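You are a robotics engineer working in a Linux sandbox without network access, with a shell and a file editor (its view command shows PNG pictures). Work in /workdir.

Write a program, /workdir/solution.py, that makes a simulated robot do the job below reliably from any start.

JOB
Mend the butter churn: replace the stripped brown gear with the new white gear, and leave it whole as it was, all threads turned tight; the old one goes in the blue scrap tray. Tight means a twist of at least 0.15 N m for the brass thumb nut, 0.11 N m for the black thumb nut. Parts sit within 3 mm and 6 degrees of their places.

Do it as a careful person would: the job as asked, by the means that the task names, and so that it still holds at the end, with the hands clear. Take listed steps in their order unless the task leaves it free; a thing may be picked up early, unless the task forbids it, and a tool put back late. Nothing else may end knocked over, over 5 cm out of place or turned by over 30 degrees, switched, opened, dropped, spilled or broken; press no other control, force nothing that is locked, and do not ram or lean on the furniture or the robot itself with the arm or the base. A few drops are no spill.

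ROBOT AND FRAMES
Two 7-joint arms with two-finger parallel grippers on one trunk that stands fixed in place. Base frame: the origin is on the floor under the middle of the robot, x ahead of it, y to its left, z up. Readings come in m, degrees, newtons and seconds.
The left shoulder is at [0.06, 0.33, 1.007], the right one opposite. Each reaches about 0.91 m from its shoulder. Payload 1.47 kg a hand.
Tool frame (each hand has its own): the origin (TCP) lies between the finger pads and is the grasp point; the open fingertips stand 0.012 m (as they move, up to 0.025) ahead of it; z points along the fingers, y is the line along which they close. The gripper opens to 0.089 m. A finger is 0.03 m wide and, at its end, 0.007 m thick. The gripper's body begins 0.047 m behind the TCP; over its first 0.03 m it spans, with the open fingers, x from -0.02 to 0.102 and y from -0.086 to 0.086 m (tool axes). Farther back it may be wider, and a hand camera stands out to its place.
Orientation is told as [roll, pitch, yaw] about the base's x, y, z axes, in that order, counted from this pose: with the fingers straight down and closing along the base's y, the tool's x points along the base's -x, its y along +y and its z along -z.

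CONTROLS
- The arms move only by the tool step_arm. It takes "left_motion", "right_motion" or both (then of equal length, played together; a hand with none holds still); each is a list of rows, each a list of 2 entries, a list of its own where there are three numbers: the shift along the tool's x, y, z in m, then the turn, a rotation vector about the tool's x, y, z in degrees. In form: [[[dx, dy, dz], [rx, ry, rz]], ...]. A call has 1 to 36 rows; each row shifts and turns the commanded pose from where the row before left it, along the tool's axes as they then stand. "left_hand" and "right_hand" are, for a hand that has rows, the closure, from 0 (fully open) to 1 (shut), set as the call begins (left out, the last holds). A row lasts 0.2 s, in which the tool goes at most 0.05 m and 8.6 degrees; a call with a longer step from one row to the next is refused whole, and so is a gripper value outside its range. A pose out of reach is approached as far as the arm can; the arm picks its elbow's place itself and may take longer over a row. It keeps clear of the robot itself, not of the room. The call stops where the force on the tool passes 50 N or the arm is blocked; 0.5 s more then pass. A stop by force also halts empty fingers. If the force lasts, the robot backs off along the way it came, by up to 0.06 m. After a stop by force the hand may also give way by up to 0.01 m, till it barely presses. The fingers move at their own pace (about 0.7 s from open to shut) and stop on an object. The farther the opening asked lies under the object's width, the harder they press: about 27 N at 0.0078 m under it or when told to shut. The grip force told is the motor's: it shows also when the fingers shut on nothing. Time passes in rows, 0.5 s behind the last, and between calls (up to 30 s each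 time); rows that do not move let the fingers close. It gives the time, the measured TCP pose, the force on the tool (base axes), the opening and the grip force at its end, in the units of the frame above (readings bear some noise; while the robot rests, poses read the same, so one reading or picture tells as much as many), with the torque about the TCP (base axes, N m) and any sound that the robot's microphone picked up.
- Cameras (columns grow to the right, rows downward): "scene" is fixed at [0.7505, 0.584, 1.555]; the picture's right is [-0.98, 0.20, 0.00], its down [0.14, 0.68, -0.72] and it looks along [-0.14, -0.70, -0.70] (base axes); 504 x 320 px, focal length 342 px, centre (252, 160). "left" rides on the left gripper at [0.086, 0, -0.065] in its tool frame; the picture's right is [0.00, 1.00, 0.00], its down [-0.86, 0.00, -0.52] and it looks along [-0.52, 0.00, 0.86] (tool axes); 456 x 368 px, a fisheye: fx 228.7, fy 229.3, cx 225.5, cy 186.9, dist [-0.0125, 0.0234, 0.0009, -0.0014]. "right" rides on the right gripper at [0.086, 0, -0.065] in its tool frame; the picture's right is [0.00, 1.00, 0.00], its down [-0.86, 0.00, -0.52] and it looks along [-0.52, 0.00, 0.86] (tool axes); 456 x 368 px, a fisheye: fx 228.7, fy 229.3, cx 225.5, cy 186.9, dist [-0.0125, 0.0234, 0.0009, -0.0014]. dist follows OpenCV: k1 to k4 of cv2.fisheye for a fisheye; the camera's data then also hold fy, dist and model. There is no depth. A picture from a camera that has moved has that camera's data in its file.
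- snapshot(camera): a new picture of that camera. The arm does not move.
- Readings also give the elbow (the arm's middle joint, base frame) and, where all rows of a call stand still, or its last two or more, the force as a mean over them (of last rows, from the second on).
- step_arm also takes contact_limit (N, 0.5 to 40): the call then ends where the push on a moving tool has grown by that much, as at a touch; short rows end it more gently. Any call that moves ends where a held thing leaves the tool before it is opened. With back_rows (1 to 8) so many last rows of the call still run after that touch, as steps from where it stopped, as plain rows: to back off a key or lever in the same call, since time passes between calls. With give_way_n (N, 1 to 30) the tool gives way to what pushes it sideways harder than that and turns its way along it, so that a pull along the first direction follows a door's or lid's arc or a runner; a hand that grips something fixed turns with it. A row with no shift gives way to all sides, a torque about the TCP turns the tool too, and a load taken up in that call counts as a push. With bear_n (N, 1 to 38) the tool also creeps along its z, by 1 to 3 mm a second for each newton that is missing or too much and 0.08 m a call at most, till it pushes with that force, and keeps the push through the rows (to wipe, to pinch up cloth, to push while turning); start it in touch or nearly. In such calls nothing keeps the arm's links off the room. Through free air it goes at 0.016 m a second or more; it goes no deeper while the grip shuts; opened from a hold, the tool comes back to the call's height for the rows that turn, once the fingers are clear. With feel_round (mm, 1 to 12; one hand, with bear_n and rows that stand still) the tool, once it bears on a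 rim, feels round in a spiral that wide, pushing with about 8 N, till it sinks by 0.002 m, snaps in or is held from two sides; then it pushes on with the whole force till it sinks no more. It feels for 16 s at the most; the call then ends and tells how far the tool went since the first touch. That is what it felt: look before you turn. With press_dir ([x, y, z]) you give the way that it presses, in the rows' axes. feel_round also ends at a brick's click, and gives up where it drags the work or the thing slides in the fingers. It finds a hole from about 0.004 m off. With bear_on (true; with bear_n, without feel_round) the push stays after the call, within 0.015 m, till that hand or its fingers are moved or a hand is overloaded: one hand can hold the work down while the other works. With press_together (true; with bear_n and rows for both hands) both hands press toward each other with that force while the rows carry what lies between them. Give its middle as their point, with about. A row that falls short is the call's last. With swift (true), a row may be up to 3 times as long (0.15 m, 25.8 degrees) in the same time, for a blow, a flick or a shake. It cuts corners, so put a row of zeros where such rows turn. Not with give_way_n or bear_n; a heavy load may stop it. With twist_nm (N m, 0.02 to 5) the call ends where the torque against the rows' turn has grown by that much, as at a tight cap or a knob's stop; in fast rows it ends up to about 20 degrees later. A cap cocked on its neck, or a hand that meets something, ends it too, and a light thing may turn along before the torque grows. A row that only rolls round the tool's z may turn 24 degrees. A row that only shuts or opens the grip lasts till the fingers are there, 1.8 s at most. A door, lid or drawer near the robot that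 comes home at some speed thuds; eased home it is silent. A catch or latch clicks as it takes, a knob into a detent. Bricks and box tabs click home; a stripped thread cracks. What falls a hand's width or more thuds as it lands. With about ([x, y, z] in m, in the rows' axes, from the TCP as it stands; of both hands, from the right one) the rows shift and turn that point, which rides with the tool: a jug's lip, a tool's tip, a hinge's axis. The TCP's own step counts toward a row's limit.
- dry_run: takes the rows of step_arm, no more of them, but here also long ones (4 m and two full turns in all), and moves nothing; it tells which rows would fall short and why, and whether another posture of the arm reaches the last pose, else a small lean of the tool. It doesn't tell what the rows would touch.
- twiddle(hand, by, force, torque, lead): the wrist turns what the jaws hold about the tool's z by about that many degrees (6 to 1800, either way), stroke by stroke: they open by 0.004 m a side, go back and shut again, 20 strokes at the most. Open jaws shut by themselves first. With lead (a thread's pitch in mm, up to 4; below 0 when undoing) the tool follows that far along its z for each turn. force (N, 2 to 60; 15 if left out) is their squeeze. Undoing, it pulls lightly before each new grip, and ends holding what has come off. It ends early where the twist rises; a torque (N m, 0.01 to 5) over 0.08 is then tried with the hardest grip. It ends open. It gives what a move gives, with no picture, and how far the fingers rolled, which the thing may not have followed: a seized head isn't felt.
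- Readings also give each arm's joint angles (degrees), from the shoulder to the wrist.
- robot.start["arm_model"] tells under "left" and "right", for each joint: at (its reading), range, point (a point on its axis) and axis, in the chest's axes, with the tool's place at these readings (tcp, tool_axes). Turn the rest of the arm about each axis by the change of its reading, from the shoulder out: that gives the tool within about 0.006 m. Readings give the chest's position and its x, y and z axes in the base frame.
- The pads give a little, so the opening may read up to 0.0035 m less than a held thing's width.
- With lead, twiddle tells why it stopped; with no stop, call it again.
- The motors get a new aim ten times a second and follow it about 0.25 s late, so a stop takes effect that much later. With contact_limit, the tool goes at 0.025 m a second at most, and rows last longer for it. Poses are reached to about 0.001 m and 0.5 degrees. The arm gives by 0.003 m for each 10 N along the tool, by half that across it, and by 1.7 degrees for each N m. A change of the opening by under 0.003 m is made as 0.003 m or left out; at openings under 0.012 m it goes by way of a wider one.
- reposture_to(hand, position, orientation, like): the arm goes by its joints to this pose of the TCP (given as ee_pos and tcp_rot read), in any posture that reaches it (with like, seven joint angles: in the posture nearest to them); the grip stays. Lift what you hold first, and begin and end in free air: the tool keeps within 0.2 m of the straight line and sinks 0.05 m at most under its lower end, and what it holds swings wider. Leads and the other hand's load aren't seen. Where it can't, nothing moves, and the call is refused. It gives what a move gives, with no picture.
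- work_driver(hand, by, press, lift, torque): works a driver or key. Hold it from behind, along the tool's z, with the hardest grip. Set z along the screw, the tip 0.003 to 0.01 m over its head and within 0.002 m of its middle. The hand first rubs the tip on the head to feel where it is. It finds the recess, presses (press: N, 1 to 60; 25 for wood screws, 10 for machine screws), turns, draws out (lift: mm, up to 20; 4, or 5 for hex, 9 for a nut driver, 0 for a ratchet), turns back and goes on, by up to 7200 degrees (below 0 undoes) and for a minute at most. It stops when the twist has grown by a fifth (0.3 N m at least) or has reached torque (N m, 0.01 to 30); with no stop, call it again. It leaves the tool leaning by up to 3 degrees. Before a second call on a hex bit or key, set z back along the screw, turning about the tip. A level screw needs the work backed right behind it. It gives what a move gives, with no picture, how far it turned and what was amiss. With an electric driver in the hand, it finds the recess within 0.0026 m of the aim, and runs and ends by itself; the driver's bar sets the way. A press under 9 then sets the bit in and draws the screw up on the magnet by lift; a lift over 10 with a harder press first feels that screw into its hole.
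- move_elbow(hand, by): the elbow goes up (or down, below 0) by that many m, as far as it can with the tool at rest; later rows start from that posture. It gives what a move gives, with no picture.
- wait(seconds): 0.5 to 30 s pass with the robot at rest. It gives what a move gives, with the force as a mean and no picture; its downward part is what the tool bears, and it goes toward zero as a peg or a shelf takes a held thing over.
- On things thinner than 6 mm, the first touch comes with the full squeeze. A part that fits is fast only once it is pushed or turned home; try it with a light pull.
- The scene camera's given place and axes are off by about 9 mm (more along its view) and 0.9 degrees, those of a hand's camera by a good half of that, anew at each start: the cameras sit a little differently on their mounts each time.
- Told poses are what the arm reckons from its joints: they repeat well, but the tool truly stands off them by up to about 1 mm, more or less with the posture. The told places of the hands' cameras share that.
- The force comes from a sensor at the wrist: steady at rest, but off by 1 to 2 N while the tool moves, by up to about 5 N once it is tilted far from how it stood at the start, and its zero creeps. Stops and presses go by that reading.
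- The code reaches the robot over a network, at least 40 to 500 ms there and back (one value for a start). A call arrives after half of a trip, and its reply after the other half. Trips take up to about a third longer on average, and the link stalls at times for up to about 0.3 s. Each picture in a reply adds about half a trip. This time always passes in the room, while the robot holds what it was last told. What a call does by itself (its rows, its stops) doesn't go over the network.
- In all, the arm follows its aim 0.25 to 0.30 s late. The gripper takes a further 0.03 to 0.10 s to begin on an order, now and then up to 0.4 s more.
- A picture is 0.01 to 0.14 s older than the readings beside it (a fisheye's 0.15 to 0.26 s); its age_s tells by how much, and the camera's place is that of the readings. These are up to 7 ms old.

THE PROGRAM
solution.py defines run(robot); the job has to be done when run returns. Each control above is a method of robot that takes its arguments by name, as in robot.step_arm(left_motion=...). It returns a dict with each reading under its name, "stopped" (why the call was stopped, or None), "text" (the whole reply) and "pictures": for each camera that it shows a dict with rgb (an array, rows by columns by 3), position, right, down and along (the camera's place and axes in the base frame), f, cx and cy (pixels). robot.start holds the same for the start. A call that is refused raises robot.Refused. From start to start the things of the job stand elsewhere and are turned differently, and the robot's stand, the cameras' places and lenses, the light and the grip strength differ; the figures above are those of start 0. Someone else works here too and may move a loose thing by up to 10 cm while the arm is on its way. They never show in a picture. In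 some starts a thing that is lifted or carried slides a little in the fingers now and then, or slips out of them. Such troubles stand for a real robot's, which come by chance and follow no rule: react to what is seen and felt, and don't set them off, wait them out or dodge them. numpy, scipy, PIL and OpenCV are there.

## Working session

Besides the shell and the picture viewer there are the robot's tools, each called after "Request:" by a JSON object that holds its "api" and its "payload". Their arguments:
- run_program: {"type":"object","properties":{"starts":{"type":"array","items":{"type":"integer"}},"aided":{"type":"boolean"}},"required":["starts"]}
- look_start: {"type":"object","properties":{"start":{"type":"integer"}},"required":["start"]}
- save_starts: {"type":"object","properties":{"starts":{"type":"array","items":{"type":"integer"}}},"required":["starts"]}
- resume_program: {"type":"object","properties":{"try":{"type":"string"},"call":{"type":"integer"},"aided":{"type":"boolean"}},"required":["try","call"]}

Start 0 reads:
time: 0.0
left_ee_pos: [0.3832, 0.0814, 1.1072]
left_tcp_rot: [0.1, 0.0, 0.0]
left_force: [0.0, 0.1, 0.0]
left_ft_torque: [-0.01, 0.01, 0.0]
left_gripper_width: 0.0888
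left_grip_force: 0.0
left_joint angles: [44.3, -13.3, -5.7, 107.8, -1.4, 85.4, -141.2]
left_elbow: [0.0521, 0.3452, 1.3042]
right_ee_pos: [0.4199, -0.2573, 1.1686]
right_tcp_rot: [0.0, 0.0, -0.1]
right_force: [-0.1, 0.0, 0.0]
right_ft_torque: [-0.01, -0.01, 0.0]
right_gripper_width: 0.0888
right_grip_force: 0.0
right_joint angles: [84.1, -33.8, -46.9, 100.4, -24.6, 102.9, -143.3]
right_elbow: [0.084, -0.467, 1.27]
chest position: [-0.0001, -0.0, 1.007]
chest axes: [[1.0, -0.0004, 0.0], [0.0004, 1.0, 0.0], [0.0, 0.0, 1.0]]
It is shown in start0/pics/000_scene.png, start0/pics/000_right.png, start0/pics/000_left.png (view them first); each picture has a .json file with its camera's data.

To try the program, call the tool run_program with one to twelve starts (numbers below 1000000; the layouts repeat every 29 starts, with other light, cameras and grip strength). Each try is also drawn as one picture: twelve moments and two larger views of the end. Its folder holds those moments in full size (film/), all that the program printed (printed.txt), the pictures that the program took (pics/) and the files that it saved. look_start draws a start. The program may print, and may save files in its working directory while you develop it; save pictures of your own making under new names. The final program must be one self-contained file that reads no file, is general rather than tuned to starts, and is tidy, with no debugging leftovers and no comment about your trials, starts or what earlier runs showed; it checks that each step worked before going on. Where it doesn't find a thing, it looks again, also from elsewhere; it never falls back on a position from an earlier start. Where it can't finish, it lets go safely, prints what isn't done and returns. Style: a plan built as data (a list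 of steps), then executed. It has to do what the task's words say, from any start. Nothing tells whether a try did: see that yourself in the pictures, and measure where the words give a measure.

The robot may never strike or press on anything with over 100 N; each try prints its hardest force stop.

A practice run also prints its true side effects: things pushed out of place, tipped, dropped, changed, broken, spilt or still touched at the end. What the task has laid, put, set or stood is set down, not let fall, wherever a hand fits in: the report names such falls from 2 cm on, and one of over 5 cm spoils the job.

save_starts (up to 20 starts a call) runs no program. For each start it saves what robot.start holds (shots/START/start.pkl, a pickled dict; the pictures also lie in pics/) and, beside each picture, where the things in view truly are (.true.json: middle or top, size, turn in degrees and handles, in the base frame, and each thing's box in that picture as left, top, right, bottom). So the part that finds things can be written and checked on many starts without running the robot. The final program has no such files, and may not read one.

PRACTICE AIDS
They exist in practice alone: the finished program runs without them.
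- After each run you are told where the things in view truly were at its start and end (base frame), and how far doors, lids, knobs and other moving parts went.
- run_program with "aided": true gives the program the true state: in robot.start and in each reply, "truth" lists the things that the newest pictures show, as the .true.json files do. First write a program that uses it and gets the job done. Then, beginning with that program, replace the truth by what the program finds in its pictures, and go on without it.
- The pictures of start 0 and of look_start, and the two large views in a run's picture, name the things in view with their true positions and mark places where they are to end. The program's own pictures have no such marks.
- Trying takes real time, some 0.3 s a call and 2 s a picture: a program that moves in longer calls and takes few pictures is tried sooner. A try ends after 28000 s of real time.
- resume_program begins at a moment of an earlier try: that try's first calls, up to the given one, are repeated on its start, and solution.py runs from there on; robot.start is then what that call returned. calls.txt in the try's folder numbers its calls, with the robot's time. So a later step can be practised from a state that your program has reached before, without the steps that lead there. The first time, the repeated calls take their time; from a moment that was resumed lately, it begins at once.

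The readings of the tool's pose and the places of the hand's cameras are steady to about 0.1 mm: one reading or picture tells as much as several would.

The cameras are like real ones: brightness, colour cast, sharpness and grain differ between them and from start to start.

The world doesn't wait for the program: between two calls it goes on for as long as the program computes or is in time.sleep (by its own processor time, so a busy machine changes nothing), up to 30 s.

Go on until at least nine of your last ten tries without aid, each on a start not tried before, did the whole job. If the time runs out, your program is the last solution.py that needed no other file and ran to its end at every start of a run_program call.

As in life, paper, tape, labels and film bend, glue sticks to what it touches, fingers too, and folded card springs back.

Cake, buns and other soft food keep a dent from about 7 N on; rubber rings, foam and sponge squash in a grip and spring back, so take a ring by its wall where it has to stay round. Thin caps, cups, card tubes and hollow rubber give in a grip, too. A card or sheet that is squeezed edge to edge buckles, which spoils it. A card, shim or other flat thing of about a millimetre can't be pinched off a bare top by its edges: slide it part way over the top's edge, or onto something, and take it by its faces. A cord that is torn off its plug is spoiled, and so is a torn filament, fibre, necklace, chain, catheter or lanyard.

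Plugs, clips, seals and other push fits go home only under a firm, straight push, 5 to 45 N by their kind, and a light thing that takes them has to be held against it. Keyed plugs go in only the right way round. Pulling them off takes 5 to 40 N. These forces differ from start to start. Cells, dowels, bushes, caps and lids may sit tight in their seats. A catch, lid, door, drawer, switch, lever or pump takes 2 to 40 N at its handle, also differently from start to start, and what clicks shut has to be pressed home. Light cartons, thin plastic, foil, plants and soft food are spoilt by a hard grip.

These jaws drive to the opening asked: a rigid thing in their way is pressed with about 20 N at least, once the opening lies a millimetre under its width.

```bash
cd /workdir; ls -laR . | head -50; cat start0/pics/*.json; nproc; free -g; python3 -c "import cv2, scipy, numpy; print(cv2.__version__, scipy.__version__, numpy.__version__)"
```

```text
.:
total 16
drwxr-xr-x  4 agent agent 4096 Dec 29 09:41 .
drwxr-xr-x 22 root  root  4096 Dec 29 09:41 ..
drwxr-xr-x  2 agent agent 4096 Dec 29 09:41 pics
drwxr-xr-x  3 agent agent 4096 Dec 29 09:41 start0

./pics:
total 8
drwxr-xr-x 2 agent agent 4096 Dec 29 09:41 .
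drwxr-xr-x 4 agent agent 4096 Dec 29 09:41 ..

./start0:
total 12
drwxr-xr-x 3 agent agent 4096 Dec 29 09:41 .
drwxr-xr-x 4 agent agent 4096 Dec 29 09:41 ..
drwxr-xr-x 2 agent agent 4096 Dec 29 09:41 pics

./start0/pics:
total 756
drwxr-xr-x 2 agent agent   4096 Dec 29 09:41 .
drwxr-xr-x 3 agent agent   4096 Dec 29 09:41 ..
-rw-r--r-- 1 agent agent    271 Jan  1  1970 000_left.json
-rw-r--r-- 1 agent agent 210198 Jan  1  1970 000_left.png
-rw-r--r-- 1 agent agent    273 Jan  1  1970 000_right.json
-rw-r--r-- 1 agent agent 259546 Jan  1  1970 000_right.png
-rw-r--r-- 1 agent agent    195 Jan  1  1970 000_scene.json
-rw-r--r-- 1 agent agent 278338 Jan  1  1970 000_scene.png
{"position": [0.2971, 0.0815, 1.1718], "right": [0.0001, 1.0, -0.0001], "down": [0.8557, -0.0, 0.5174], "along": [0.5174, -0.0001, -0.8557], "f": 228.7, "cx": 225.5, "cy": 186.9, "fy": 229.3, "dist": [-0.0125, 0.0234, 0.0009, -0.0014], "model": "fisheye", "age_s": 0.212}{"position": [0.3337, -0.2577, 1.234], "right": [0.001, 1.0, -0.0008], "down": [0.8564, -0.0004, 0.5164], "along": [0.5164, -0.0012, -0.8563], "f": 228.7, "cx": 225.5, "cy": 186.9, "fy": 229.3, "dist": [-0.0125, 0.0234, 0.0009, -0.0014], "model": "fisheye", "age_s": 0.221}{"position": [0.7505, 0.584, 1.555], "right": [-0.9798, 0.2002, 0.0], "down": [0.1397, 0.6835, -0.7165], "along": [-0.1434, -0.702, -0.6976], "f": 341.9, "cx": 252.0, "cy": 160.0, "age_s": 0.095}2
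               total        used        free      shared  buff/cache   available
Mem:               3           0           3           0           0           3
Swap:              0           0           0
4.12.0 1.16.1 2.3.5
```

View /workdir/start0/pics/000_scene.png

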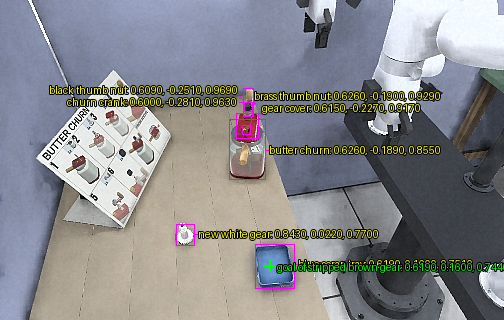

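View /workdir/start0/pics/000_right.png

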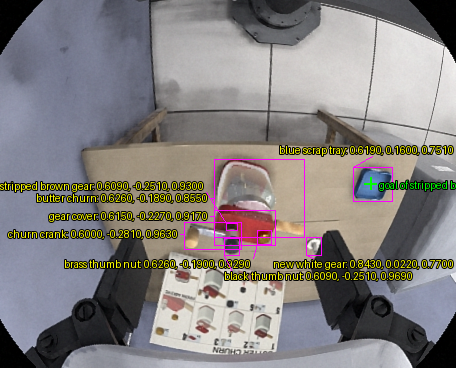

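View /workdir/start0/pics/000_left.png

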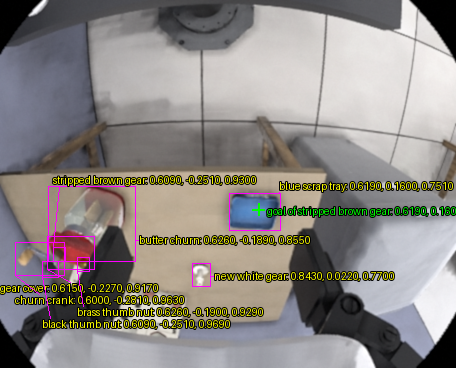

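Request:
{"api": "save_starts", "payload": {"starts": [0,1,2,3,4,5,6,7,8,9,10,11,12,13,14]}}

```text
shots/0: start.pkl, pics/000_scene.true.json, pics/000_right.true.json, pics/000_left.true.json
shots/1: start.pkl, pics/000_scene.true.json, pics/000_right.true.json, pics/000_left.true.json
shots/2: start.pkl, pics/000_scene.true.json, pics/000_right.true.json, pics/000_left.true.json
shots/3: start.pkl, pics/000_scene.true.json, pics/000_right.true.json, pics/000_left.true.json
shots/4: start.pkl, pics/000_scene.true.json, pics/000_right.true.json, pics/000_left.true.json
shots/5: start.pkl, pics/000_scene.true.json, pics/000_right.true.json, pics/000_left.true.json
shots/6: start.pkl, pics/000_scene.true.json, pics/000_right.true.json, pics/000_left.true.json
shots/7: start.pkl, pics/000_scene.true.json, pics/000_right.true.json, pics/000_left.true.json
shots/8: start.pkl, pics/000_scene.true.json, pics/000_right.true.json, pics/000_left.true.json
shots/9: start.pkl, pics/000_scene.true.json, pics/000_right.true.json, pics/000_left.true.json
shots/10: start.pkl, pics/000_scene.true.json, pics/000_right.true.json, pics/000_left.true.json
shots/11: start.pkl, pics/000_scene.true.json, pics/000_right.true.json, pics/000_left.true.json
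shots/12: start.pkl, pics/000_scene.true.json, pics/000_right.true.json, pics/000_left.true.json
shots/13: start.pkl, pics/000_scene.true.json, pics/000_right.true.json, pics/000_left.true.json
shots/14: start.pkl, pics/000_scene.true.json, pics/000_right.true.json, pics/000_left.true.json
```

Request:
{"api": "save_starts", "payload": {"starts": [15,16,17,18,19,20,21,22,23,24,25,26,27,28]}}

```text
shots/15: start.pkl, pics/000_scene.true.json, pics/000_right.true.json, pics/000_left.true.json
shots/16: start.pkl, pics/000_scene.true.json, pics/000_right.true.json, pics/000_left.true.json
shots/17: start.pkl, pics/000_scene.true.json, pics/000_right.true.json, pics/000_left.true.json
shots/18: start.pkl, pics/000_scene.true.json, pics/000_right.true.json, pics/000_left.true.json
shots/19: start.pkl, pics/000_scene.true.json, pics/000_right.true.json, pics/000_left.true.json
shots/20: start.pkl, pics/000_scene.true.json, pics/000_right.true.json, pics/000_left.true.json
shots/21: start.pkl, pics/000_scene.true.json, pics/000_right.true.json, pics/000_left.true.json
shots/22: start.pkl, pics/000_scene.true.json, pics/000_right.true.json, pics/000_left.true.json
shots/23: start.pkl, pics/000_scene.true.json, pics/000_right.true.json, pics/000_left.true.json
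shots/24: start.pkl, pics/000_scene.true.json, pics/000_right.true.json, pics/000_left.true.json
shots/25: start.pkl, pics/000_scene.true.json, pics/000_right.true.json, pics/000_left.true.json
shots/26: start.pkl, pics/000_scene.true.json, pics/000_right.true.json, pics/000_left.true.json
shots/27: start.pkl, pics/000_scene.true.json, pics/000_right.true.json, pics/000_left.true.json
shots/28: start.pkl, pics/000_scene.true.json, pics/000_right.true.json, pics/000_left.true.json
```

```bash
cd /workdir; ls shots/0 shots/0/pics; cat shots/0/pics/000_scene.true.json; echo; cat shots/0/pics/000_right.true.json; echo; python3 -c "
import pickle
d=pickle.load(open('shots/0/start.pkl','rb'))
for k,v in d.items():
    if k=='pictures':
        for c,p in v.items(): print(c,{a:(b if a!='rgb' else b.shape) for a,b in p.items()})
    else: print(k,repr(v))
"
```

```text
shots/0:
pics
start.pkl

shots/0/pics:
000_left.json
000_left.png
000_left.true.json
000_right.json
000_right.png
000_right.true.json
000_scene.json
000_scene.png
000_scene.true.json
{"time_s": 0.0, "things": [{"name": "butter churn", "centre": [0.626, -0.189, 0.855], "size": [0.187, 0.116, 0.23], "yaw": -106.0, "tilt": 0, "foot_top_z": [0.74, 0.97], "box": [229, 119, 265, 179]}, {"name": "new white gear", "centre": [0.843, 0.022, 0.77], "size": [0.047, 0.047, 0.06], "yaw": 73.0, "tilt": 0, "foot_top_z": [0.74, 0.8], "box": [176, 224, 194, 245]}, {"name": "gear cover", "centre": [0.615, -0.227, 0.917], "size": [0.108, 0.058, 0.01], "yaw": -106.0, "tilt": 0, "foot_top_z": [0.912, 0.922], "box": [236, 113, 258, 138]}, {"name": "churn crank", "centre": [0.6, -0.281, 0.963], "size": [0.092, 0.03, 0.045], "yaw": -106.0, "tilt": 3, "foot_top_z": [0.939, 0.988], "box": [243, 88, 253, 116]}, {"name": "brass thumb nut",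 "centre": [0.626, -0.19, 0.929], "size": [0.024, 0.024, 0.015], "yaw": -106.0, "tilt": 0, "foot_top_z": [0.922, 0.937], "box": [242, 125, 250, 134]}, {"name": "black thumb nut", "centre": [0.609, -0.251, 0.969], "size": [0.025, 0.025, 0.016], "yaw": -106.0, "tilt": 0, "foot_top_z": [0.961, 0.977], "box": [244, 102, 252, 111]}, {"name": "stripped brown gear", "centre": [0.609, -0.251, 0.93], "size": [0.047, 0.047, 0.06], "yaw": -106.0, "tilt": 0, "foot_top_z": [0.9, 0.96]}, {"name": "churn scrap", "top": [0.619, 0.16, 0.744], "size": [0.104, 0.084], "yaw": -95.0}, {"name": "blue scrap tray", "centre": [0.619, 0.16, 0.751], "size": [0.11, 0.09, 0.022], "yaw": -95.0, "tilt": 0, "foot_top_z": [0.74, 0.762], "box": [255, 244, 294, 288]}]}
{"time_s": 0.0, "things": [{"name": "butter churn", "centre": [0.626, -0.189, 0.855], "size": [0.187, 0.116, 0.23], "yaw": -106.0, "tilt": 0, "foot_top_z": [0.74, 0.97], "box": [214, 159, 304, 237]}, {"name": "new white gear", "centre": [0.843, 0.022, 0.77], "size": [0.047, 0.047, 0.06], "yaw": 73.0, "tilt": 0, "foot_top_z": [0.74, 0.8], "box": [306, 237, 321, 255]}, {"name": "gear cover", "centre": [0.615, -0.227, 0.917], "size": [0.108, 0.058, 0.01], "yaw": -106.0, "tilt": 0, "foot_top_z": [0.912, 0.922], "box": [214, 210, 275, 245]}, {"name": "churn crank", "centre": [0.6, -0.281, 0.963], "size": [0.092, 0.03, 0.045], "yaw": -106.0, "tilt": 3, "foot_top_z": [0.939, 0.988], "box": [184, 222, 241, 249]}, {"name": "brass thumb nut", "centre": [0.626, -0.19, 0.929], "size": [0.024, 0.024, 0.015], "yaw": -106.0, "tilt": 0, "foot_top_z": [0.922, 0.937], "box": [257, 230, 271, 244]}, {"name": "black thumb nut", "centre": [0.609, -0.251, 0.969], "size": [0.025, 0.025, 0.016], "yaw": -106.0, "tilt": 0, "foot_top_z": [0.961, 0.977], "box": [224, 238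, 239, 255]}, {"name": "stripped brown gear", "centre": [0.609, -0.251, 0.93], "size": [0.047, 0.047, 0.06], "yaw": -106.0, "tilt": 0, "foot_top_z": [0.9, 0.96], "box": [226, 223, 237, 230]}, {"name": "churn scrap", "top": [0.619, 0.16, 0.744], "size": [0.104, 0.084], "yaw": -95.0}, {"name": "blue scrap tray", "centre": [0.619, 0.16, 0.751], "size": [0.11, 0.09, 0.022], "yaw": -95.0, "tilt": 0, "foot_top_z": [0.74, 0.762], "box": [353, 167, 392, 201]}]}
stopped None
text 'time: 0.0\nleft_ee_pos: [0.3832, 0.0814, 1.1072]\nleft_tcp_rot: [0.1, 0.0, 0.0]\nleft_force: [0.0, 0.1, 0.0]\nleft_ft_torque: [-0.01, 0.01, 0.0]\nleft_gripper_width: 0.0888\nleft_grip_force: 0.0\nleft_joint angles: [44.3, -13.3, -5.7, 107.8, -1.4, 85.4, -141.2]\nleft_elbow: [0.0521, 0.3452, 1.3042]\nright_ee_pos: [0.4199, -0.2573, 1.1686]\nright_tcp_rot: [0.0, 0.0, -0.1]\nright_force: [-0.1, 0.0, 0.0]\nright_ft_torque: [-0.01, -0.01, 0.0]\nright_gripper_width: 0.0888\nright_grip_force: 0.0\nright_joint angles: [84.1, -33.8, -46.9, 100.4, -24.6, 102.9, -143.3]\nright_elbow: [0.084, -0.467, 1.27]\nchest position: [-0.0001, -0.0, 1.007]\nchest axes: [[1.0, -0.0004, 0.0], [0.0004, 1.0, 0.0], [0.0, 0.0, 1.0]]'
time 0.0
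left_ee_pos [0.3832, 0.0814, 1.1072]
left_tcp_rot [0.1, 0.0, 0.0]
left_force [0.0, 0.1, 0.0]
left_ft_torque [-0.01, 0.01, 0.0]
left_gripper_width 0.0888
left_grip_force 0.0
left_joint angles [44.3, -13.3, -5.7, 107.8, -1.4, 85.4, -141.2]
left_elbow [0.0521, 0.3452, 1.3042]
right_ee_pos [0.4199, -0.2573, 1.1686]
right_tcp_rot [0.0, 0.0, -0.1]
right_force [-0.1, 0.0, 0.0]
right_ft_torque [-0.01, -0.01, 0.0]
right_gripper_width 0.0888
right_grip_force 0.0
right_joint angles [84.1, -33.8, -46.9, 100.4, -24.6, 102.9, -143.3]
right_elbow [0.084, -0.467, 1.27]
chest position [-0.0001, -0.0, 1.007]
chest axes [[1.0, -0.0004, 0.0], [0.0004, 1.0, 0.0], [0.0, 0.0, 1.0]]
scene {'position': array([0.7505, 0.584 , 1.555 ]), 'right': array([-0.9798,  0.2002,  0.    ]), 'down': array([ 0.1397,  0.6835, -0.7165]), 'along': array([-0.1434, -0.702 , -0.6976]), 'f': 341.9, 'cx': 252.0, 'cy': 160.0, 'age_s': 0.095, 'rgb': (320, 504, 3)}
right {'position': array([ 0.3337, -0.2577,  1.234 ]), 'right': array([ 1.e-03,  1.e+00, -8.e-04]), 'down': array([ 8.564e-01, -4.000e-04,  5.164e-01]), 'along': array([ 0.5164, -0.0012, -0.8563]), 'f': 228.7, 'cx': 225.5, 'cy': 186.9, 'fy': 229.3, 'dist': array([-0.0125,  0.0234,  0.0009, -0.0014]), 'model': 'fisheye', 'age_s': 0.221, 'rgb': (368, 456, 3)}
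left {'position': array([0.2971, 0.0815, 1.1718]), 'right': array([ 1.e-04,  1.e+00, -1.e-04]), 'down': array([ 0.8557, -0.    ,  0.5174]), 'along': array([ 5.174e-01, -1.000e-04, -8.557e-01]), 'f': 228.7, 'cx': 225.5, 'cy': 186.9, 'fy': 229.3, 'dist': array([-0.0125,  0.0234,  0.0009, -0.0014]), 'model': 'fisheye', 'age_s': 0.212, 'rgb': (368, 456, 3)}
arm_model {'left': {'at': [44.29, -13.31, -5.72, 107.82, -1.39, 85.44, -141.18], 'range': [[-175.0, 175.0], [-116.0, 118.0], [-175.0, 175.0], [-3.0, 181.0], [-175.0, 175.0], [-95.0, 178.0], [-175.0, 175.0]], 'point': [[0.06, 0.33, 0.0], [0.06, 0.33, 0.0], [0.0117, 0.3771, 0.2851], [0.0518, 0.3453, 0.2972], [0.3237, 0.1288, 0.3471], [0.3237, 0.1288, 0.3471], [0.383, 0.0813, 0.25]], 'axis': [[0.0, 0.0, -1.0], [0.6983, 0.7158, 0.0], [0.1648, -0.1607, -0.9732], [0.6253, 0.78, -0.023], [-0.7766, 0.6249, 0.0798], [0.627, 0.779, 0.0012], [-0.0006, -0.0011, 1.0]], 'slides': [False, False, False, False, False, False, False], 'tcp': [0.383, 0.0814, 0.1002], 'tool_axes': [[-1.0, 0.0001, -0.0006], [0.0001, 1.0, 0.0011], [0.0006, 0.0011, -1.0]]}, 'right': {'at': [84.14, -33.83, -46.94, 100.43, -24.63, 102.94, -143.29], 'range': [[-175.0, 175.0], [-116.0, 118.0], [-175.0, 175.0], [-3.0, 181.0], [-175.0, 175.0], [-95.0, 178.0], [-175.0, 175.0]], 'point': [[0.06, -0.33, 0.0], [0.06, -0.33, 0.0], [0.0433, -0.4923, 0.2434], [0.0845, -0.4666, 0.2634], [0.3591, -0.3026, 0.4085], [0.3591, -0.3026, 0.4085], [0.42, -0.2572, 0.3115]], 'axis': [[0.0, 0.0, 1.0], [-0.9948, 0.1022, 0.0], [-0.0569, -0.5538, 0.8307], [-0.6172, 0.6735, 0.4067], [0.7821, 0.5818, 0.2234], [-0.597, 0.8022, 0.0006], [-0.0007, 0.0002, -1.0]], 'slides': [False, False, False, False, False, False, False], 'tcp': [0.4199, -0.2572, 0.1617], 'tool_axes': [[-1.0, 0.001, 0.0007], [0.001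, 1.0, 0.0002], [-0.0007, 0.0002, -1.0]]}}
```

```bash
cd /workdir; python3 -c "
import json,pickle
for s in range(29):
    T={}
    for c in ['scene','left','right']:
        for t in json.load(open(f'shots/{s}/pics/000_{c}.true.json'))['things']: T[t['name']]=t
    d=pickle.load(open(f'shots/{s}/start.pkl','rb'))
    print(s, d['left_ee_pos'], d['right_ee_pos'], d['pictures']['scene']['position'], d['chest position'])
    for n,t in T.items():
        if n!='churn scrap':print('   ',n,t.get('centre'),t['size'],t['yaw'],t.get('tilt'),t.get('foot_top_z'))
" > /tmp/all.txt; head -90 /tmp/all.txt
python3 -c "
from PIL import Image
ims=[Image.open(f'/workdir/shots/{s}/pics/000_scene.png') for s in range(12)]
W=Image.new('RGB',(504*3,320*4))
for i,im in enumerate(ims): W.paste(im,((i%3)*504,(i//3)*320))
W.save('/tmp/m.png')
"
```

```text
0 [0.3832, 0.0814, 1.1072] [0.4199, -0.2573, 1.1686] [0.7505 0.584  1.555 ] [-0.0001, -0.0, 1.007]
    butter churn [0.626, -0.189, 0.855] [0.187, 0.116, 0.23] -106.0 0 [0.74, 0.97]
    new white gear [0.843, 0.022, 0.77] [0.047, 0.047, 0.06] 73.0 0 [0.74, 0.8]
    gear cover [0.615, -0.227, 0.917] [0.108, 0.058, 0.01] -106.0 0 [0.912, 0.922]
    churn crank [0.6, -0.281, 0.963] [0.092, 0.03, 0.045] -106.0 3 [0.939, 0.988]
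    brass thumb nut [0.626, -0.19, 0.929] [0.024, 0.024, 0.015] -106.0 0 [0.922, 0.937]
    black thumb nut [0.609, -0.251, 0.969] [0.025, 0.025, 0.016] -106.0 0 [0.961, 0.977]
    stripped brown gear [0.609, -0.251, 0.93] [0.047, 0.047, 0.06] -106.0 0 [0.9, 0.96]
    blue scrap tray [0.619, 0.16, 0.751] [0.11, 0.09, 0.022] -95.0 0 [0.74, 0.762]
1 [0.3766, 0.1071, 1.0978] [0.3234, -0.221, 1.1732] [0.4525 0.5001 1.7454] [0.0001, 0.0, 1.0071]
    butter churn [0.71, -0.173, 0.855] [0.187, 0.116, 0.23] -106.0 0 [0.74, 0.97]
    new white gear [0.797, 0.103, 0.77] [0.047, 0.047, 0.06] -151.0 0 [0.74, 0.8]
    gear cover [0.7, -0.211, 0.917] [0.108, 0.058, 0.01] -106.0 0 [0.912, 0.922]
    churn crank [0.684, -0.266, 0.963] [0.092, 0.03, 0.045] -106.0 3 [0.939, 0.988]
    brass thumb nut [0.71, -0.175, 0.929] [0.024, 0.024, 0.015] -106.0 0 [0.922, 0.937]
    black thumb nut [0.693, -0.235, 0.969] [0.025, 0.025, 0.016] -106.0 0 [0.961, 0.977]
    stripped brown gear [0.693, -0.235, 0.93] [0.047, 0.047, 0.06] -106.0 0 [0.9, 0.96]
2 [0.391, 0.0304, 1.0706] [0.3781, -0.3901, 1.1841] [0.2923 0.4904 1.5045] [-0.0002, 0.0001, 1.0071]
    butter churn [0.742, -0.33, 0.855] [0.187, 0.116, 0.23] -142.0 0 [0.74, 0.97]
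    new white gear [0.888, -0.11, 0.77] [0.047, 0.047, 0.06] -100.0 0 [0.74, 0.8]
    gear cover [0.711, -0.354, 0.917] [0.108, 0.058, 0.01] -142.0 0 [0.912, 0.922]
    churn crank [0.666, -0.389, 0.963] [0.092, 0.03, 0.045] -142.0 3 [0.939, 0.988]
    brass thumb nut [0.74, -0.331, 0.929] [0.024, 0.024, 0.015] -142.0 0 [0.922, 0.937]
    black thumb nut [0.691, -0.37, 0.969] [0.025, 0.025, 0.016] -142.0 0 [0.961, 0.977]
    stripped brown gear [0.691, -0.37, 0.93] [0.047, 0.047, 0.06] -142.0 0 [0.9, 0.96]
    blue scrap tray [0.644, 0.11, 0.751] [0.11, 0.09, 0.022] -56.0 0 [0.74, 0.762]
3 [0.3841, 0.0771, 1.1206] [0.3381, -0.1968, 1.1512] [ 0.4136 -0.1078  1.8991] [0.0001, -0.0, 1.007]
    butter churn [0.603, -0.123, 0.855] [0.187, 0.116, 0.23] -67.0 0 [0.74, 0.97]
    new white gear [0.754, -0.137, 0.77] [0.047, 0.047, 0.06] 127.0 0 [0.74, 0.8]
    gear cover [0.619, -0.159, 0.917] [0.108, 0.058, 0.01] -67.0 0 [0.912, 0.922]
    churn crank [0.64, -0.211, 0.963] [0.092, 0.03, 0.045] -67.0 3 [0.939, 0.988]
    brass thumb nut [0.604, -0.124, 0.929] [0.024, 0.024, 0.015] -67.0 0 [0.922, 0.937]
    black thumb nut [0.628, -0.182, 0.969] [0.025, 0.025, 0.016] -67.0 0 [0.961, 0.977]
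    stripped brown gear [0.628, -0.182, 0.93] [0.047, 0.047, 0.06] -67.0 0 [0.9, 0.96]
4 [0.3188, 0.0347, 1.1783] [0.3775, -0.2674, 1.1665] [0.3705 0.582  1.6068] [-0.0001, -0.0001, 1.0071]
    butter churn [0.669, -0.22, 0.855] [0.187, 0.116, 0.23] -89.0 0 [0.74, 0.97]
    new white gear [0.802, 0.001, 0.77] [0.047, 0.047, 0.06] -166.0 0 [0.74, 0.8]
    gear cover [0.669, -0.26, 0.917] [0.108, 0.058, 0.01] -89.0 0 [0.912, 0.922]
    churn crank [0.669, -0.316, 0.963] [0.092, 0.03, 0.045] -89.0 3 [0.939, 0.988]
    brass thumb nut [0.669, -0.222, 0.929] [0.024, 0.024, 0.015] -89.0 0 [0.922, 0.937]
    black thumb nut [0.669, -0.285, 0.969] [0.025, 0.025, 0.016] -89.0 0 [0.961, 0.977]
    stripped brown gear [0.669, -0.285, 0.93] [0.047, 0.047, 0.06] -89.0 0 [0.9, 0.96]
5 [0.4865, 0.0727, 1.134] [0.3042, -0.2467, 1.1669] [-1.8000e-03  3.4000e-01  2.0242e+00] [0.0001, -0.0, 1.007]
    butter churn [0.688, -0.193, 0.855] [0.187, 0.116, 0.23] -127.0 0 [0.74, 0.97]
    new white gear [0.849, -0.252, 0.77] [0.047, 0.047, 0.06] -127.0 0 [0.74, 0.8]
    gear cover [0.664, -0.224, 0.917] [0.108, 0.058, 0.01] -127.0 0 [0.912, 0.922]
    churn crank [0.631, -0.27, 0.963] [0.092, 0.03, 0.045] -127.0 3 [0.939, 0.988]
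    brass thumb nut [0.687, -0.194, 0.929] [0.024, 0.024, 0.015] -127.0 0 [0.922, 0.937]
    black thumb nut [0.649, -0.244, 0.969] [0.025, 0.025, 0.016] -127.0 0 [0.961, 0.977]
    stripped brown gear [0.649, -0.244, 0.93] [0.047, 0.047, 0.06] -127.0 0 [0.9, 0.96]
6 [0.3823, 0.0827, 1.1957] [0.3754, -0.2705, 1.1051] [0.1039 0.6101 1.4917] [0.0, -0.0002, 1.007]
    butter churn [0.699, -0.197, 0.855] [0.187, 0.116, 0.23] -87.0 0 [0.74, 0.97]
    new white gear [0.675, 0.093, 0.77] [0.047, 0.047, 0.06] -60.0 0 [0.74, 0.8]
    gear cover [0.701, -0.236, 0.917] [0.108, 0.058, 0.01] -87.0 0 [0.912, 0.922]
    churn crank [0.704, -0.293, 0.963] [0.092, 0.03, 0.045] -87.0 3 [0.939, 0.988]
    brass thumb nut [0.699, -0.198, 0.929] [0.024, 0.024, 0.015] -87.0 0 [0.922, 0.937]
    black thumb nut [0.702, -0.261, 0.969] [0.025, 0.025, 0.016] -87.0 0 [0.961, 0.977]
    stripped brown gear [0.702, -0.261, 0.93] [0.047, 0.047, 0.06] -87.0 0 [0.9, 0.96]
7 [0.4582, 0.061, 1.1969] [0.3265, -0.2175, 1.1937] [0.3061 0.6047 1.474 ] [0.0001, 0.0, 1.007]
    butter churn [0.682, -0.209, 0.855] [0.187, 0.116, 0.23] -72.0 0 [0.74, 0.97]
    new white gear [0.868, -0.075, 0.77] [0.047, 0.047, 0.06] 40.0 0 [0.74, 0.8]
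    gear cover [0.694, -0.246, 0.917] [0.108, 0.058, 0.01] -72.0 0 [0.912, 0.922]
    churn crank [0.712, -0.3, 0.963] [0.092, 0.03, 0.045] -72.0 3 [0.939, 0.988]
    brass thumb nut [0.682, -0.21, 0.929] [0.024, 0.024, 0.015] -72.0 0 [0.922, 0.937]
    black thumb nut [0.702, -0.27, 0.969] [0.025, 0.025, 0.016] -72.0 0 [0.961, 0.977]
    stripped brown gear [0.702, -0.27, 0.93] [0.047, 0.047, 0.06] -72.0 0 [0.9, 0.96]
8 [0.3693, 0.1305, 1.1764] [0.3571, -0.1594, 1.0976] [0.2008 0.9303 1.6541] [-0.0, -0.0, 1.0068]
    butter churn [0.64, -0.103, 0.855] [0.187, 0.116, 0.23] -49.0 0 [0.74, 0.97]
    new white gear [0.768, 0.092, 0.77] [0.047, 0.047, 0.06] 35.0 0 [0.74, 0.8]
    gear cover [0.666, -0.133, 0.917] [0.108, 0.058, 0.01] -49.0 0 [0.912, 0.922]
    churn crank [0.703, -0.176, 0.963] [0.092, 0.03, 0.045] -49.0 3 [0.939, 0.988]
    brass thumb nut [0.641, -0.105, 0.929] [0.024, 0.024, 0.015] -49.0 0 [0.922, 0.937]
    black thumb nut [0.682, -0.152, 0.969] [0.025, 0.025, 0.016] -49.0 0 [0.961, 0.977]
    stripped brown gear [0.682, -0.152, 0.93] [0.047, 0.047, 0.06] -49.0 0 [0.9, 0.96]
9 [0.3853, 0.071, 1.1758] [0.3883, -0.252, 1.0917] [0.1602 0.4834 1.5384] [-0.0, -0.0002, 1.007]
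    butter churn [0.69, -0.202, 0.855] [0.187, 0.116, 0.23] -102.0 0 [0.74, 0.97]
    new white gear [0.784, 0.1, 0.77] [0.047, 0.047, 0.06] -91.0 0 [0.74, 0.8]
    gear cover [0.682, -0.241, 0.917] [0.108, 0.058, 0.01] -102.0 0 [0.912, 0.922]
    churn crank [0.67, -0.296, 0.963] [0.092, 0.03, 0.045] -102.0 3 [0.939, 0.988]
    brass thumb nut [0.69, -0.203, 0.929] [0.024, 0.024, 0.015] -102.0 0 [0.922, 0.937]
    black thumb nut [0.677, -0.265, 0.969] [0.025, 0.025, 0.016] -102.0 0 [0.961, 0.977]
    stripped brown gear [0.677, -0.265, 0.93] [0.047, 0.047, 0.06] -102.0 0 [0.9, 0.96]
10 [0.3654, 0.1409, 1.1591] [0.3213, -0.2241, 1.1941] [0.5318 0.7573 1.4903] [0.0001, 0.0001, 1.0069]
    butter churn [0.67, -0.117, 0.855] [0.187, 0.116, 0.23] -84.0 0 [0.74, 0.97]
    new white gear [0.612, 0.147, 0.77] [0.047, 0.047, 0.06] -83.0 0 [0.74, 0.8]
    gear cover [0.674, -0.157, 0.917] [0.108, 0.058, 0.01] -84.0 0 [0.912, 0.922]
    churn crank [0.679, -0.213, 0.963] [0.092, 0.03, 0.045] -84.0 3 [0.939, 0.988]
    brass thumb nut [0.67, -0.119, 0.929] [0.024, 0.024, 0.015] -84.0 0 [0.922, 0.937]
    black thumb nut [0.676, -0.181, 0.969] [0.025, 0.025, 0.016] -84.0 0 [0.961, 0.977]
    stripped brown gear [0.676, -0.181, 0.93] [0.047, 0.047, 0.06] -84.0 0 [0.9, 0.96]
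```

View /tmp/m.png

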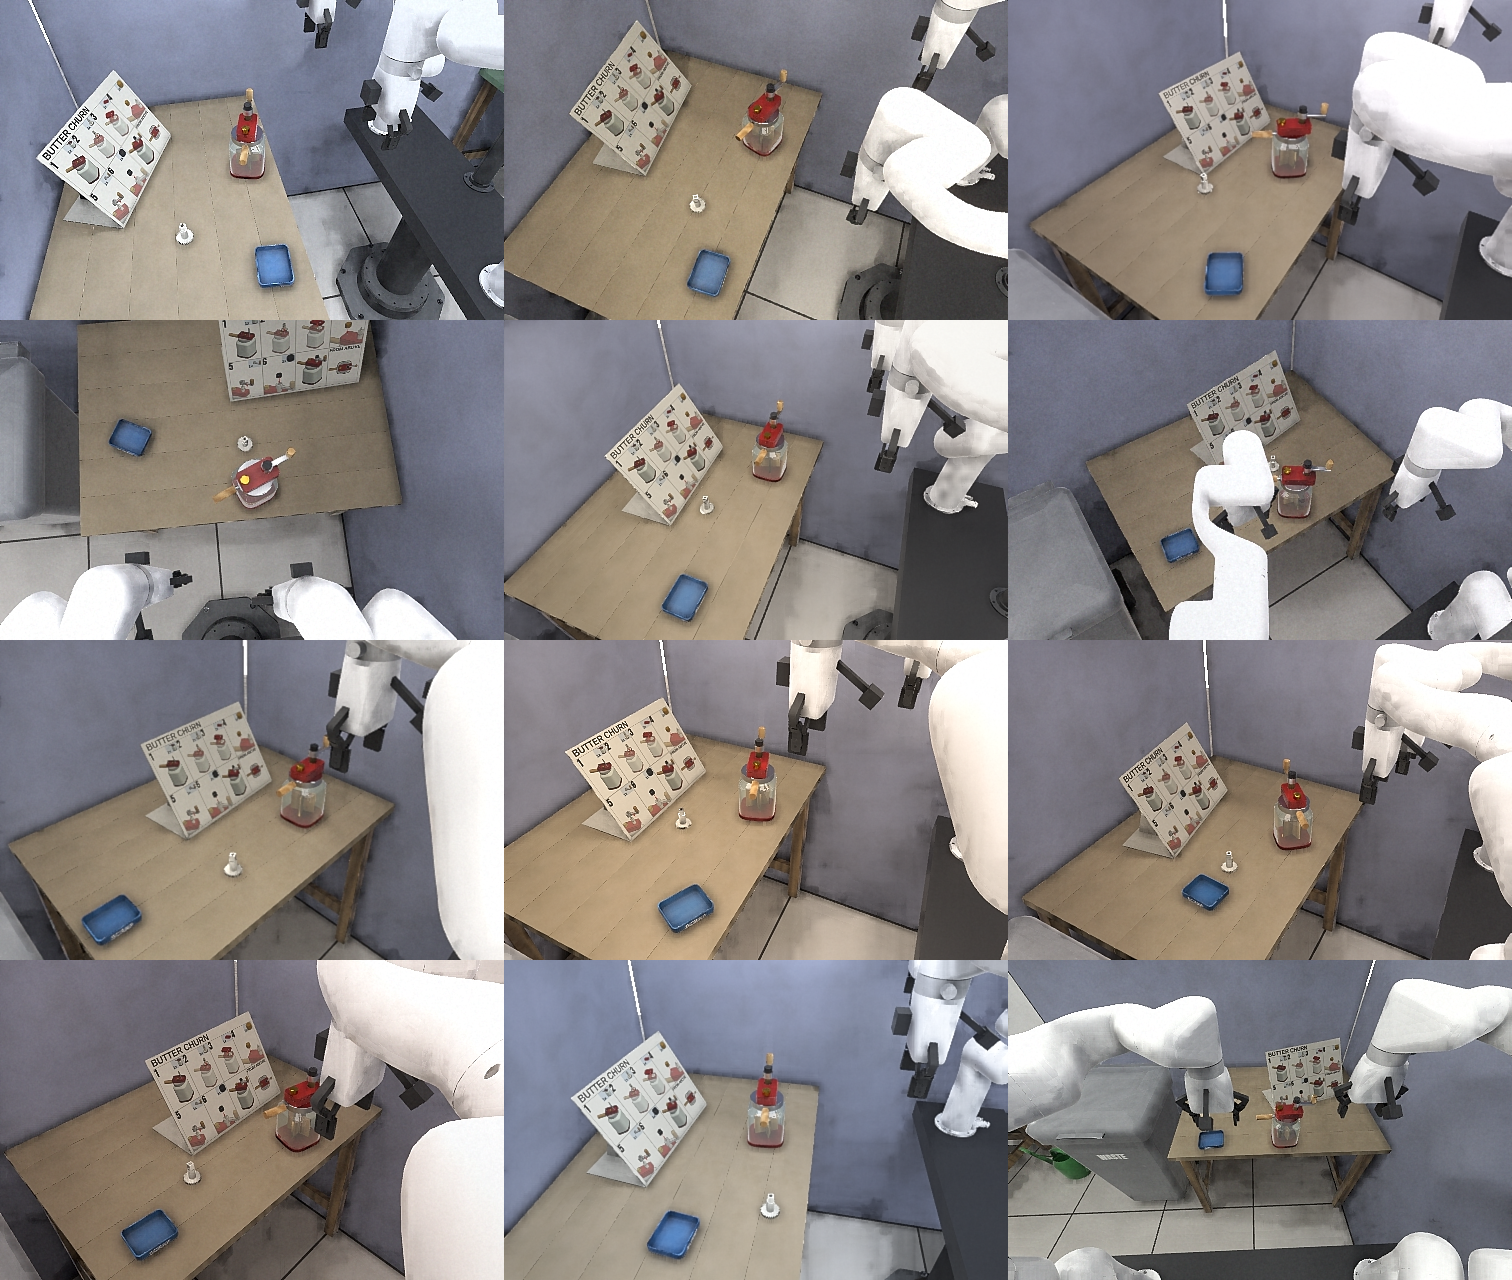

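```bash
cd /workdir; python3 -c "
import json,pickle
for s in range(29):
    T={}
    for c in ['scene','left','right']:
        for t in json.load(open(f'shots/{s}/pics/000_{c}.true.json'))['things']: T[t['name']]=t
    d=pickle.load(open(f'shots/{s}/start.pkl','rb'))
    g=lambda n:(T[n]['centre'][:2],T[n]['yaw']) if n in T else None
    print(s,'brass',g('brass thumb nut'),'crank',g('churn crank'),'new',g('new white gear'),'tray',g('blue scrap tray'), T['butter churn']['foot_top_z'], d['left_tcp_rot'], d['right_tcp_rot'],d['left_joint angles'][6],d['right_joint angles'][6], set(T)-{'butter churn','new white gear','gear cover','churn crank','brass thumb nut','black thumb nut','stripped brown gear','blue scrap tray','churn scrap'})
"
python3 -c "
from PIL import Image
ims=[Image.open(f'/workdir/shots/{s}/pics/000_scene.png') for s in range(12,29)]
W=Image.new('RGB',(504*4,320*5))
for i,im in enumerate(ims): W.paste(im,((i%4)*504,(i//4)*320))
W.save('/tmp/m.png')
"
```

```text
0 brass ([0.626, -0.19], -106.0) crank ([0.6, -0.281], -106.0) new ([0.843, 0.022], 73.0) tray ([0.619, 0.16], -95.0) [0.74, 0.97] [0.1, 0.0, 0.0] [0.0, 0.0, -0.1] -141.2 -143.3 set()
1 brass ([0.71, -0.175], -106.0) crank ([0.684, -0.266], -106.0) new ([0.797, 0.103], -151.0) tray None [0.74, 0.97] [0.0, 0.1, 0.1] [0.1, 0.0, 0.0] -143.8 -158.8 set()
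2 brass ([0.74, -0.331], -142.0) crank ([0.666, -0.389], -142.0) new ([0.888, -0.11], -100.0) tray ([0.644, 0.11], -56.0) [0.74, 0.97] [0.0, 0.0, 0.1] [0.0, 0.0, 0.0] -137.8 148.0 set()
3 brass ([0.604, -0.124], -67.0) crank ([0.64, -0.211], -67.0) new ([0.754, -0.137], 127.0) tray None [0.74, 0.97] [0.0, 0.0, -0.1] [0.0, 0.0, 0.0] -141.5 -137.8 set()
4 brass ([0.669, -0.222], -89.0) crank ([0.669, -0.316], -89.0) new ([0.802, 0.001], -166.0) tray None [0.74, 0.97] [0.0, 0.1, 0.0] [-0.2, -0.1, 0.0] -132.3 157.3 set()
5 brass ([0.687, -0.194], -127.0) crank ([0.631, -0.27], -127.0) new ([0.849, -0.252], -127.0) tray None [0.74, 0.97] [0.0, 0.0, 0.0] [0.0, 0.0, -0.1] -147.3 -138.3 set()
6 brass ([0.699, -0.198], -87.0) crank ([0.704, -0.293], -87.0) new ([0.675, 0.093], -60.0) tray None [0.74, 0.97] [0.1, 0.1, -0.1] [0.0, 0.0, 0.0] -143.1 160.2 set()
7 brass ([0.682, -0.21], -72.0) crank ([0.712, -0.3], -72.0) new ([0.868, -0.075], 40.0) tray None [0.74, 0.97] [0.0, -0.1, -0.1] [-0.1, -0.1, -0.1] -141.7 -136.4 set()
8 brass ([0.641, -0.105], -49.0) crank ([0.703, -0.176], -49.0) new ([0.768, 0.092], 35.0) tray None [0.74, 0.97] [-0.1, 0.0, -0.1] [0.0, 0.0, 0.1] -140.3 -149.7 set()
9 brass ([0.69, -0.203], -102.0) crank ([0.67, -0.296], -102.0) new ([0.784, 0.1], -91.0) tray None [0.74, 0.97] [0.0, -0.1, -0.1] [0.0, 0.0, 0.0] -142.1 -154.9 set()
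10 brass ([0.67, -0.119], -84.0) crank ([0.679, -0.213], -84.0) new ([0.612, 0.147], -83.0) tray None [0.74, 0.97] [-0.1, 0.0, 0.0] [0.0, 0.0, -0.1] -138.2 -159.2 set()
11 brass ([0.605, -0.103], -87.0) crank ([0.609, -0.197], -87.0) new ([0.731, -0.204], 178.0) tray ([0.602, 0.197], -85.0) [0.74, 0.97] [0.0, 0.0, 0.0] [0.0, 0.0, 0.0] -141.8 -150.0 set()
12 brass ([0.696, -0.319], -98.0) crank ([0.684, -0.413], -98.0) new ([0.72, 0.01], 23.0) tray None [0.74, 0.97] [0.0, 0.0, 0.0] [-0.1, 0.0, 0.0] -140.4 -138.2 set()
13 brass ([0.661, -0.05], -73.0) crank ([0.688, -0.14], -73.0) new ([0.623, -0.21], -142.0) tray None [0.74, 0.97] [0.0, 0.0, 0.0] [0.1, -0.1, 0.0] -134.5 -137.4 set()
14 brass ([0.692, -0.166], -134.0) crank ([0.626, -0.234], -134.0) new ([0.59, -0.391], -30.0) tray None [0.74, 0.97] [0.0, 0.0, 0.0] [0.0, 0.1, -0.1] -132.2 -138.3 set()
15 brass ([0.645, -0.142], -76.0) crank ([0.668, -0.234], -76.0) new ([0.671, 0.094], -156.0) tray None [0.74, 0.97] [-0.1, -0.1, -0.2] [0.0, 0.0, 0.0] -144.8 -151.3 set()
16 brass ([0.689, -0.12], -102.0) crank ([0.67, -0.212], -102.0) new ([0.749, -0.271], 83.0) tray None [0.74, 0.97] [0.0, 0.0, 0.1] [0.0, 0.0, 0.2] -141.8 -137.5 set()
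17 brass ([0.723, -0.167], -103.0) crank ([0.703, -0.26], -103.0) new ([0.853, -0.109], 47.0) tray None [0.74, 0.97] [0.0, 0.0, 0.0] [0.1, 0.0, -0.1] -141.0 -137.1 set()
18 brass ([0.692, -0.202], -83.0) crank ([0.704, -0.295], -83.0) new ([0.665, -0.011], 115.0) tray None [0.74, 0.97] [0.0, 0.0, -0.1] [0.0, 0.0, 0.0] -141.6 -151.5 set()
19 brass ([0.682, -0.248], -99.0) crank ([0.667, -0.342], -99.0) new ([0.808, 0.037], 47.0) tray None [0.74, 0.97] [0.0, 0.0, 0.1] [-0.1, 0.1, 0.1] -141.7 -140.5 set()
20 brass ([0.69, -0.099], -87.0) crank ([0.694, -0.193], -87.0) new ([0.776, 0.141], 130.0) tray None [0.74, 0.97] [0.0, 0.0, 0.0] [0.0, -0.1, 0.0] -139.3 -150.1 set()
21 brass ([0.67, -0.146], -60.0) crank ([0.718, -0.227], -60.0) new ([0.666, -0.328], -135.0) tray None [0.74, 0.97] [0.0, 0.1, -0.1] [-0.1, 0.0, 0.0] -140.9 -139.7 set()
22 brass ([0.679, -0.033], -113.0) crank ([0.641, -0.119], -113.0) new ([0.737, -0.224], -172.0) tray None [0.74, 0.97] [0.0, 0.0, 0.0] [0.0, 0.0, -0.1] -134.7 -137.9 set()
23 brass ([0.633, -0.098], -61.0) crank ([0.679, -0.181], -61.0) new ([0.803, -0.01], -124.0) tray None [0.74, 0.97] [0.0, 0.0, 0.0] [0.0, 0.0, -0.1] -141.9 -138.5 set()
24 brass ([0.675, -0.024], -110.0) crank ([0.643, -0.112], -110.0) new ([0.848, 0.102], 49.0) tray None [0.74, 0.97] [0.0, 0.0, 0.0] [0.0, -0.1, 0.1] -138.8 -144.6 set()
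25 brass ([0.629, -0.141], -95.0) crank ([0.621, -0.235], -95.0) new ([0.743, 0.023], -8.0) tray None [0.74, 0.97] [0.2, 0.0, -0.1] [0.0, 0.0, -0.1] -142.6 -136.4 set()
26 brass ([0.724, -0.222], -101.0) crank ([0.706, -0.315], -101.0) new ([0.745, -0.052], -133.0) tray None [0.74, 0.97] [-0.1, 0.0, -0.2] [0.0, 0.0, 0.0] -139.5 -152.2 set()
27 brass ([0.668, -0.202], -102.0) crank ([0.648, -0.294], -102.0) new ([0.709, -0.418], 15.0) tray ([0.649, 0.173], -116.0) [0.74, 0.97] [0.0, 0.0, 0.0] [0.0, 0.1, -0.1] -142.5 -136.7 set()
28 brass ([0.641, -0.117], -111.0) crank ([0.606, -0.205], -111.0) new ([0.794, -0.173], 41.0) tray None [0.74, 0.97] [0.0, 0.0, -0.1] [-0.1, -0.1, -0.1] -142.6 -137.2 set()
```

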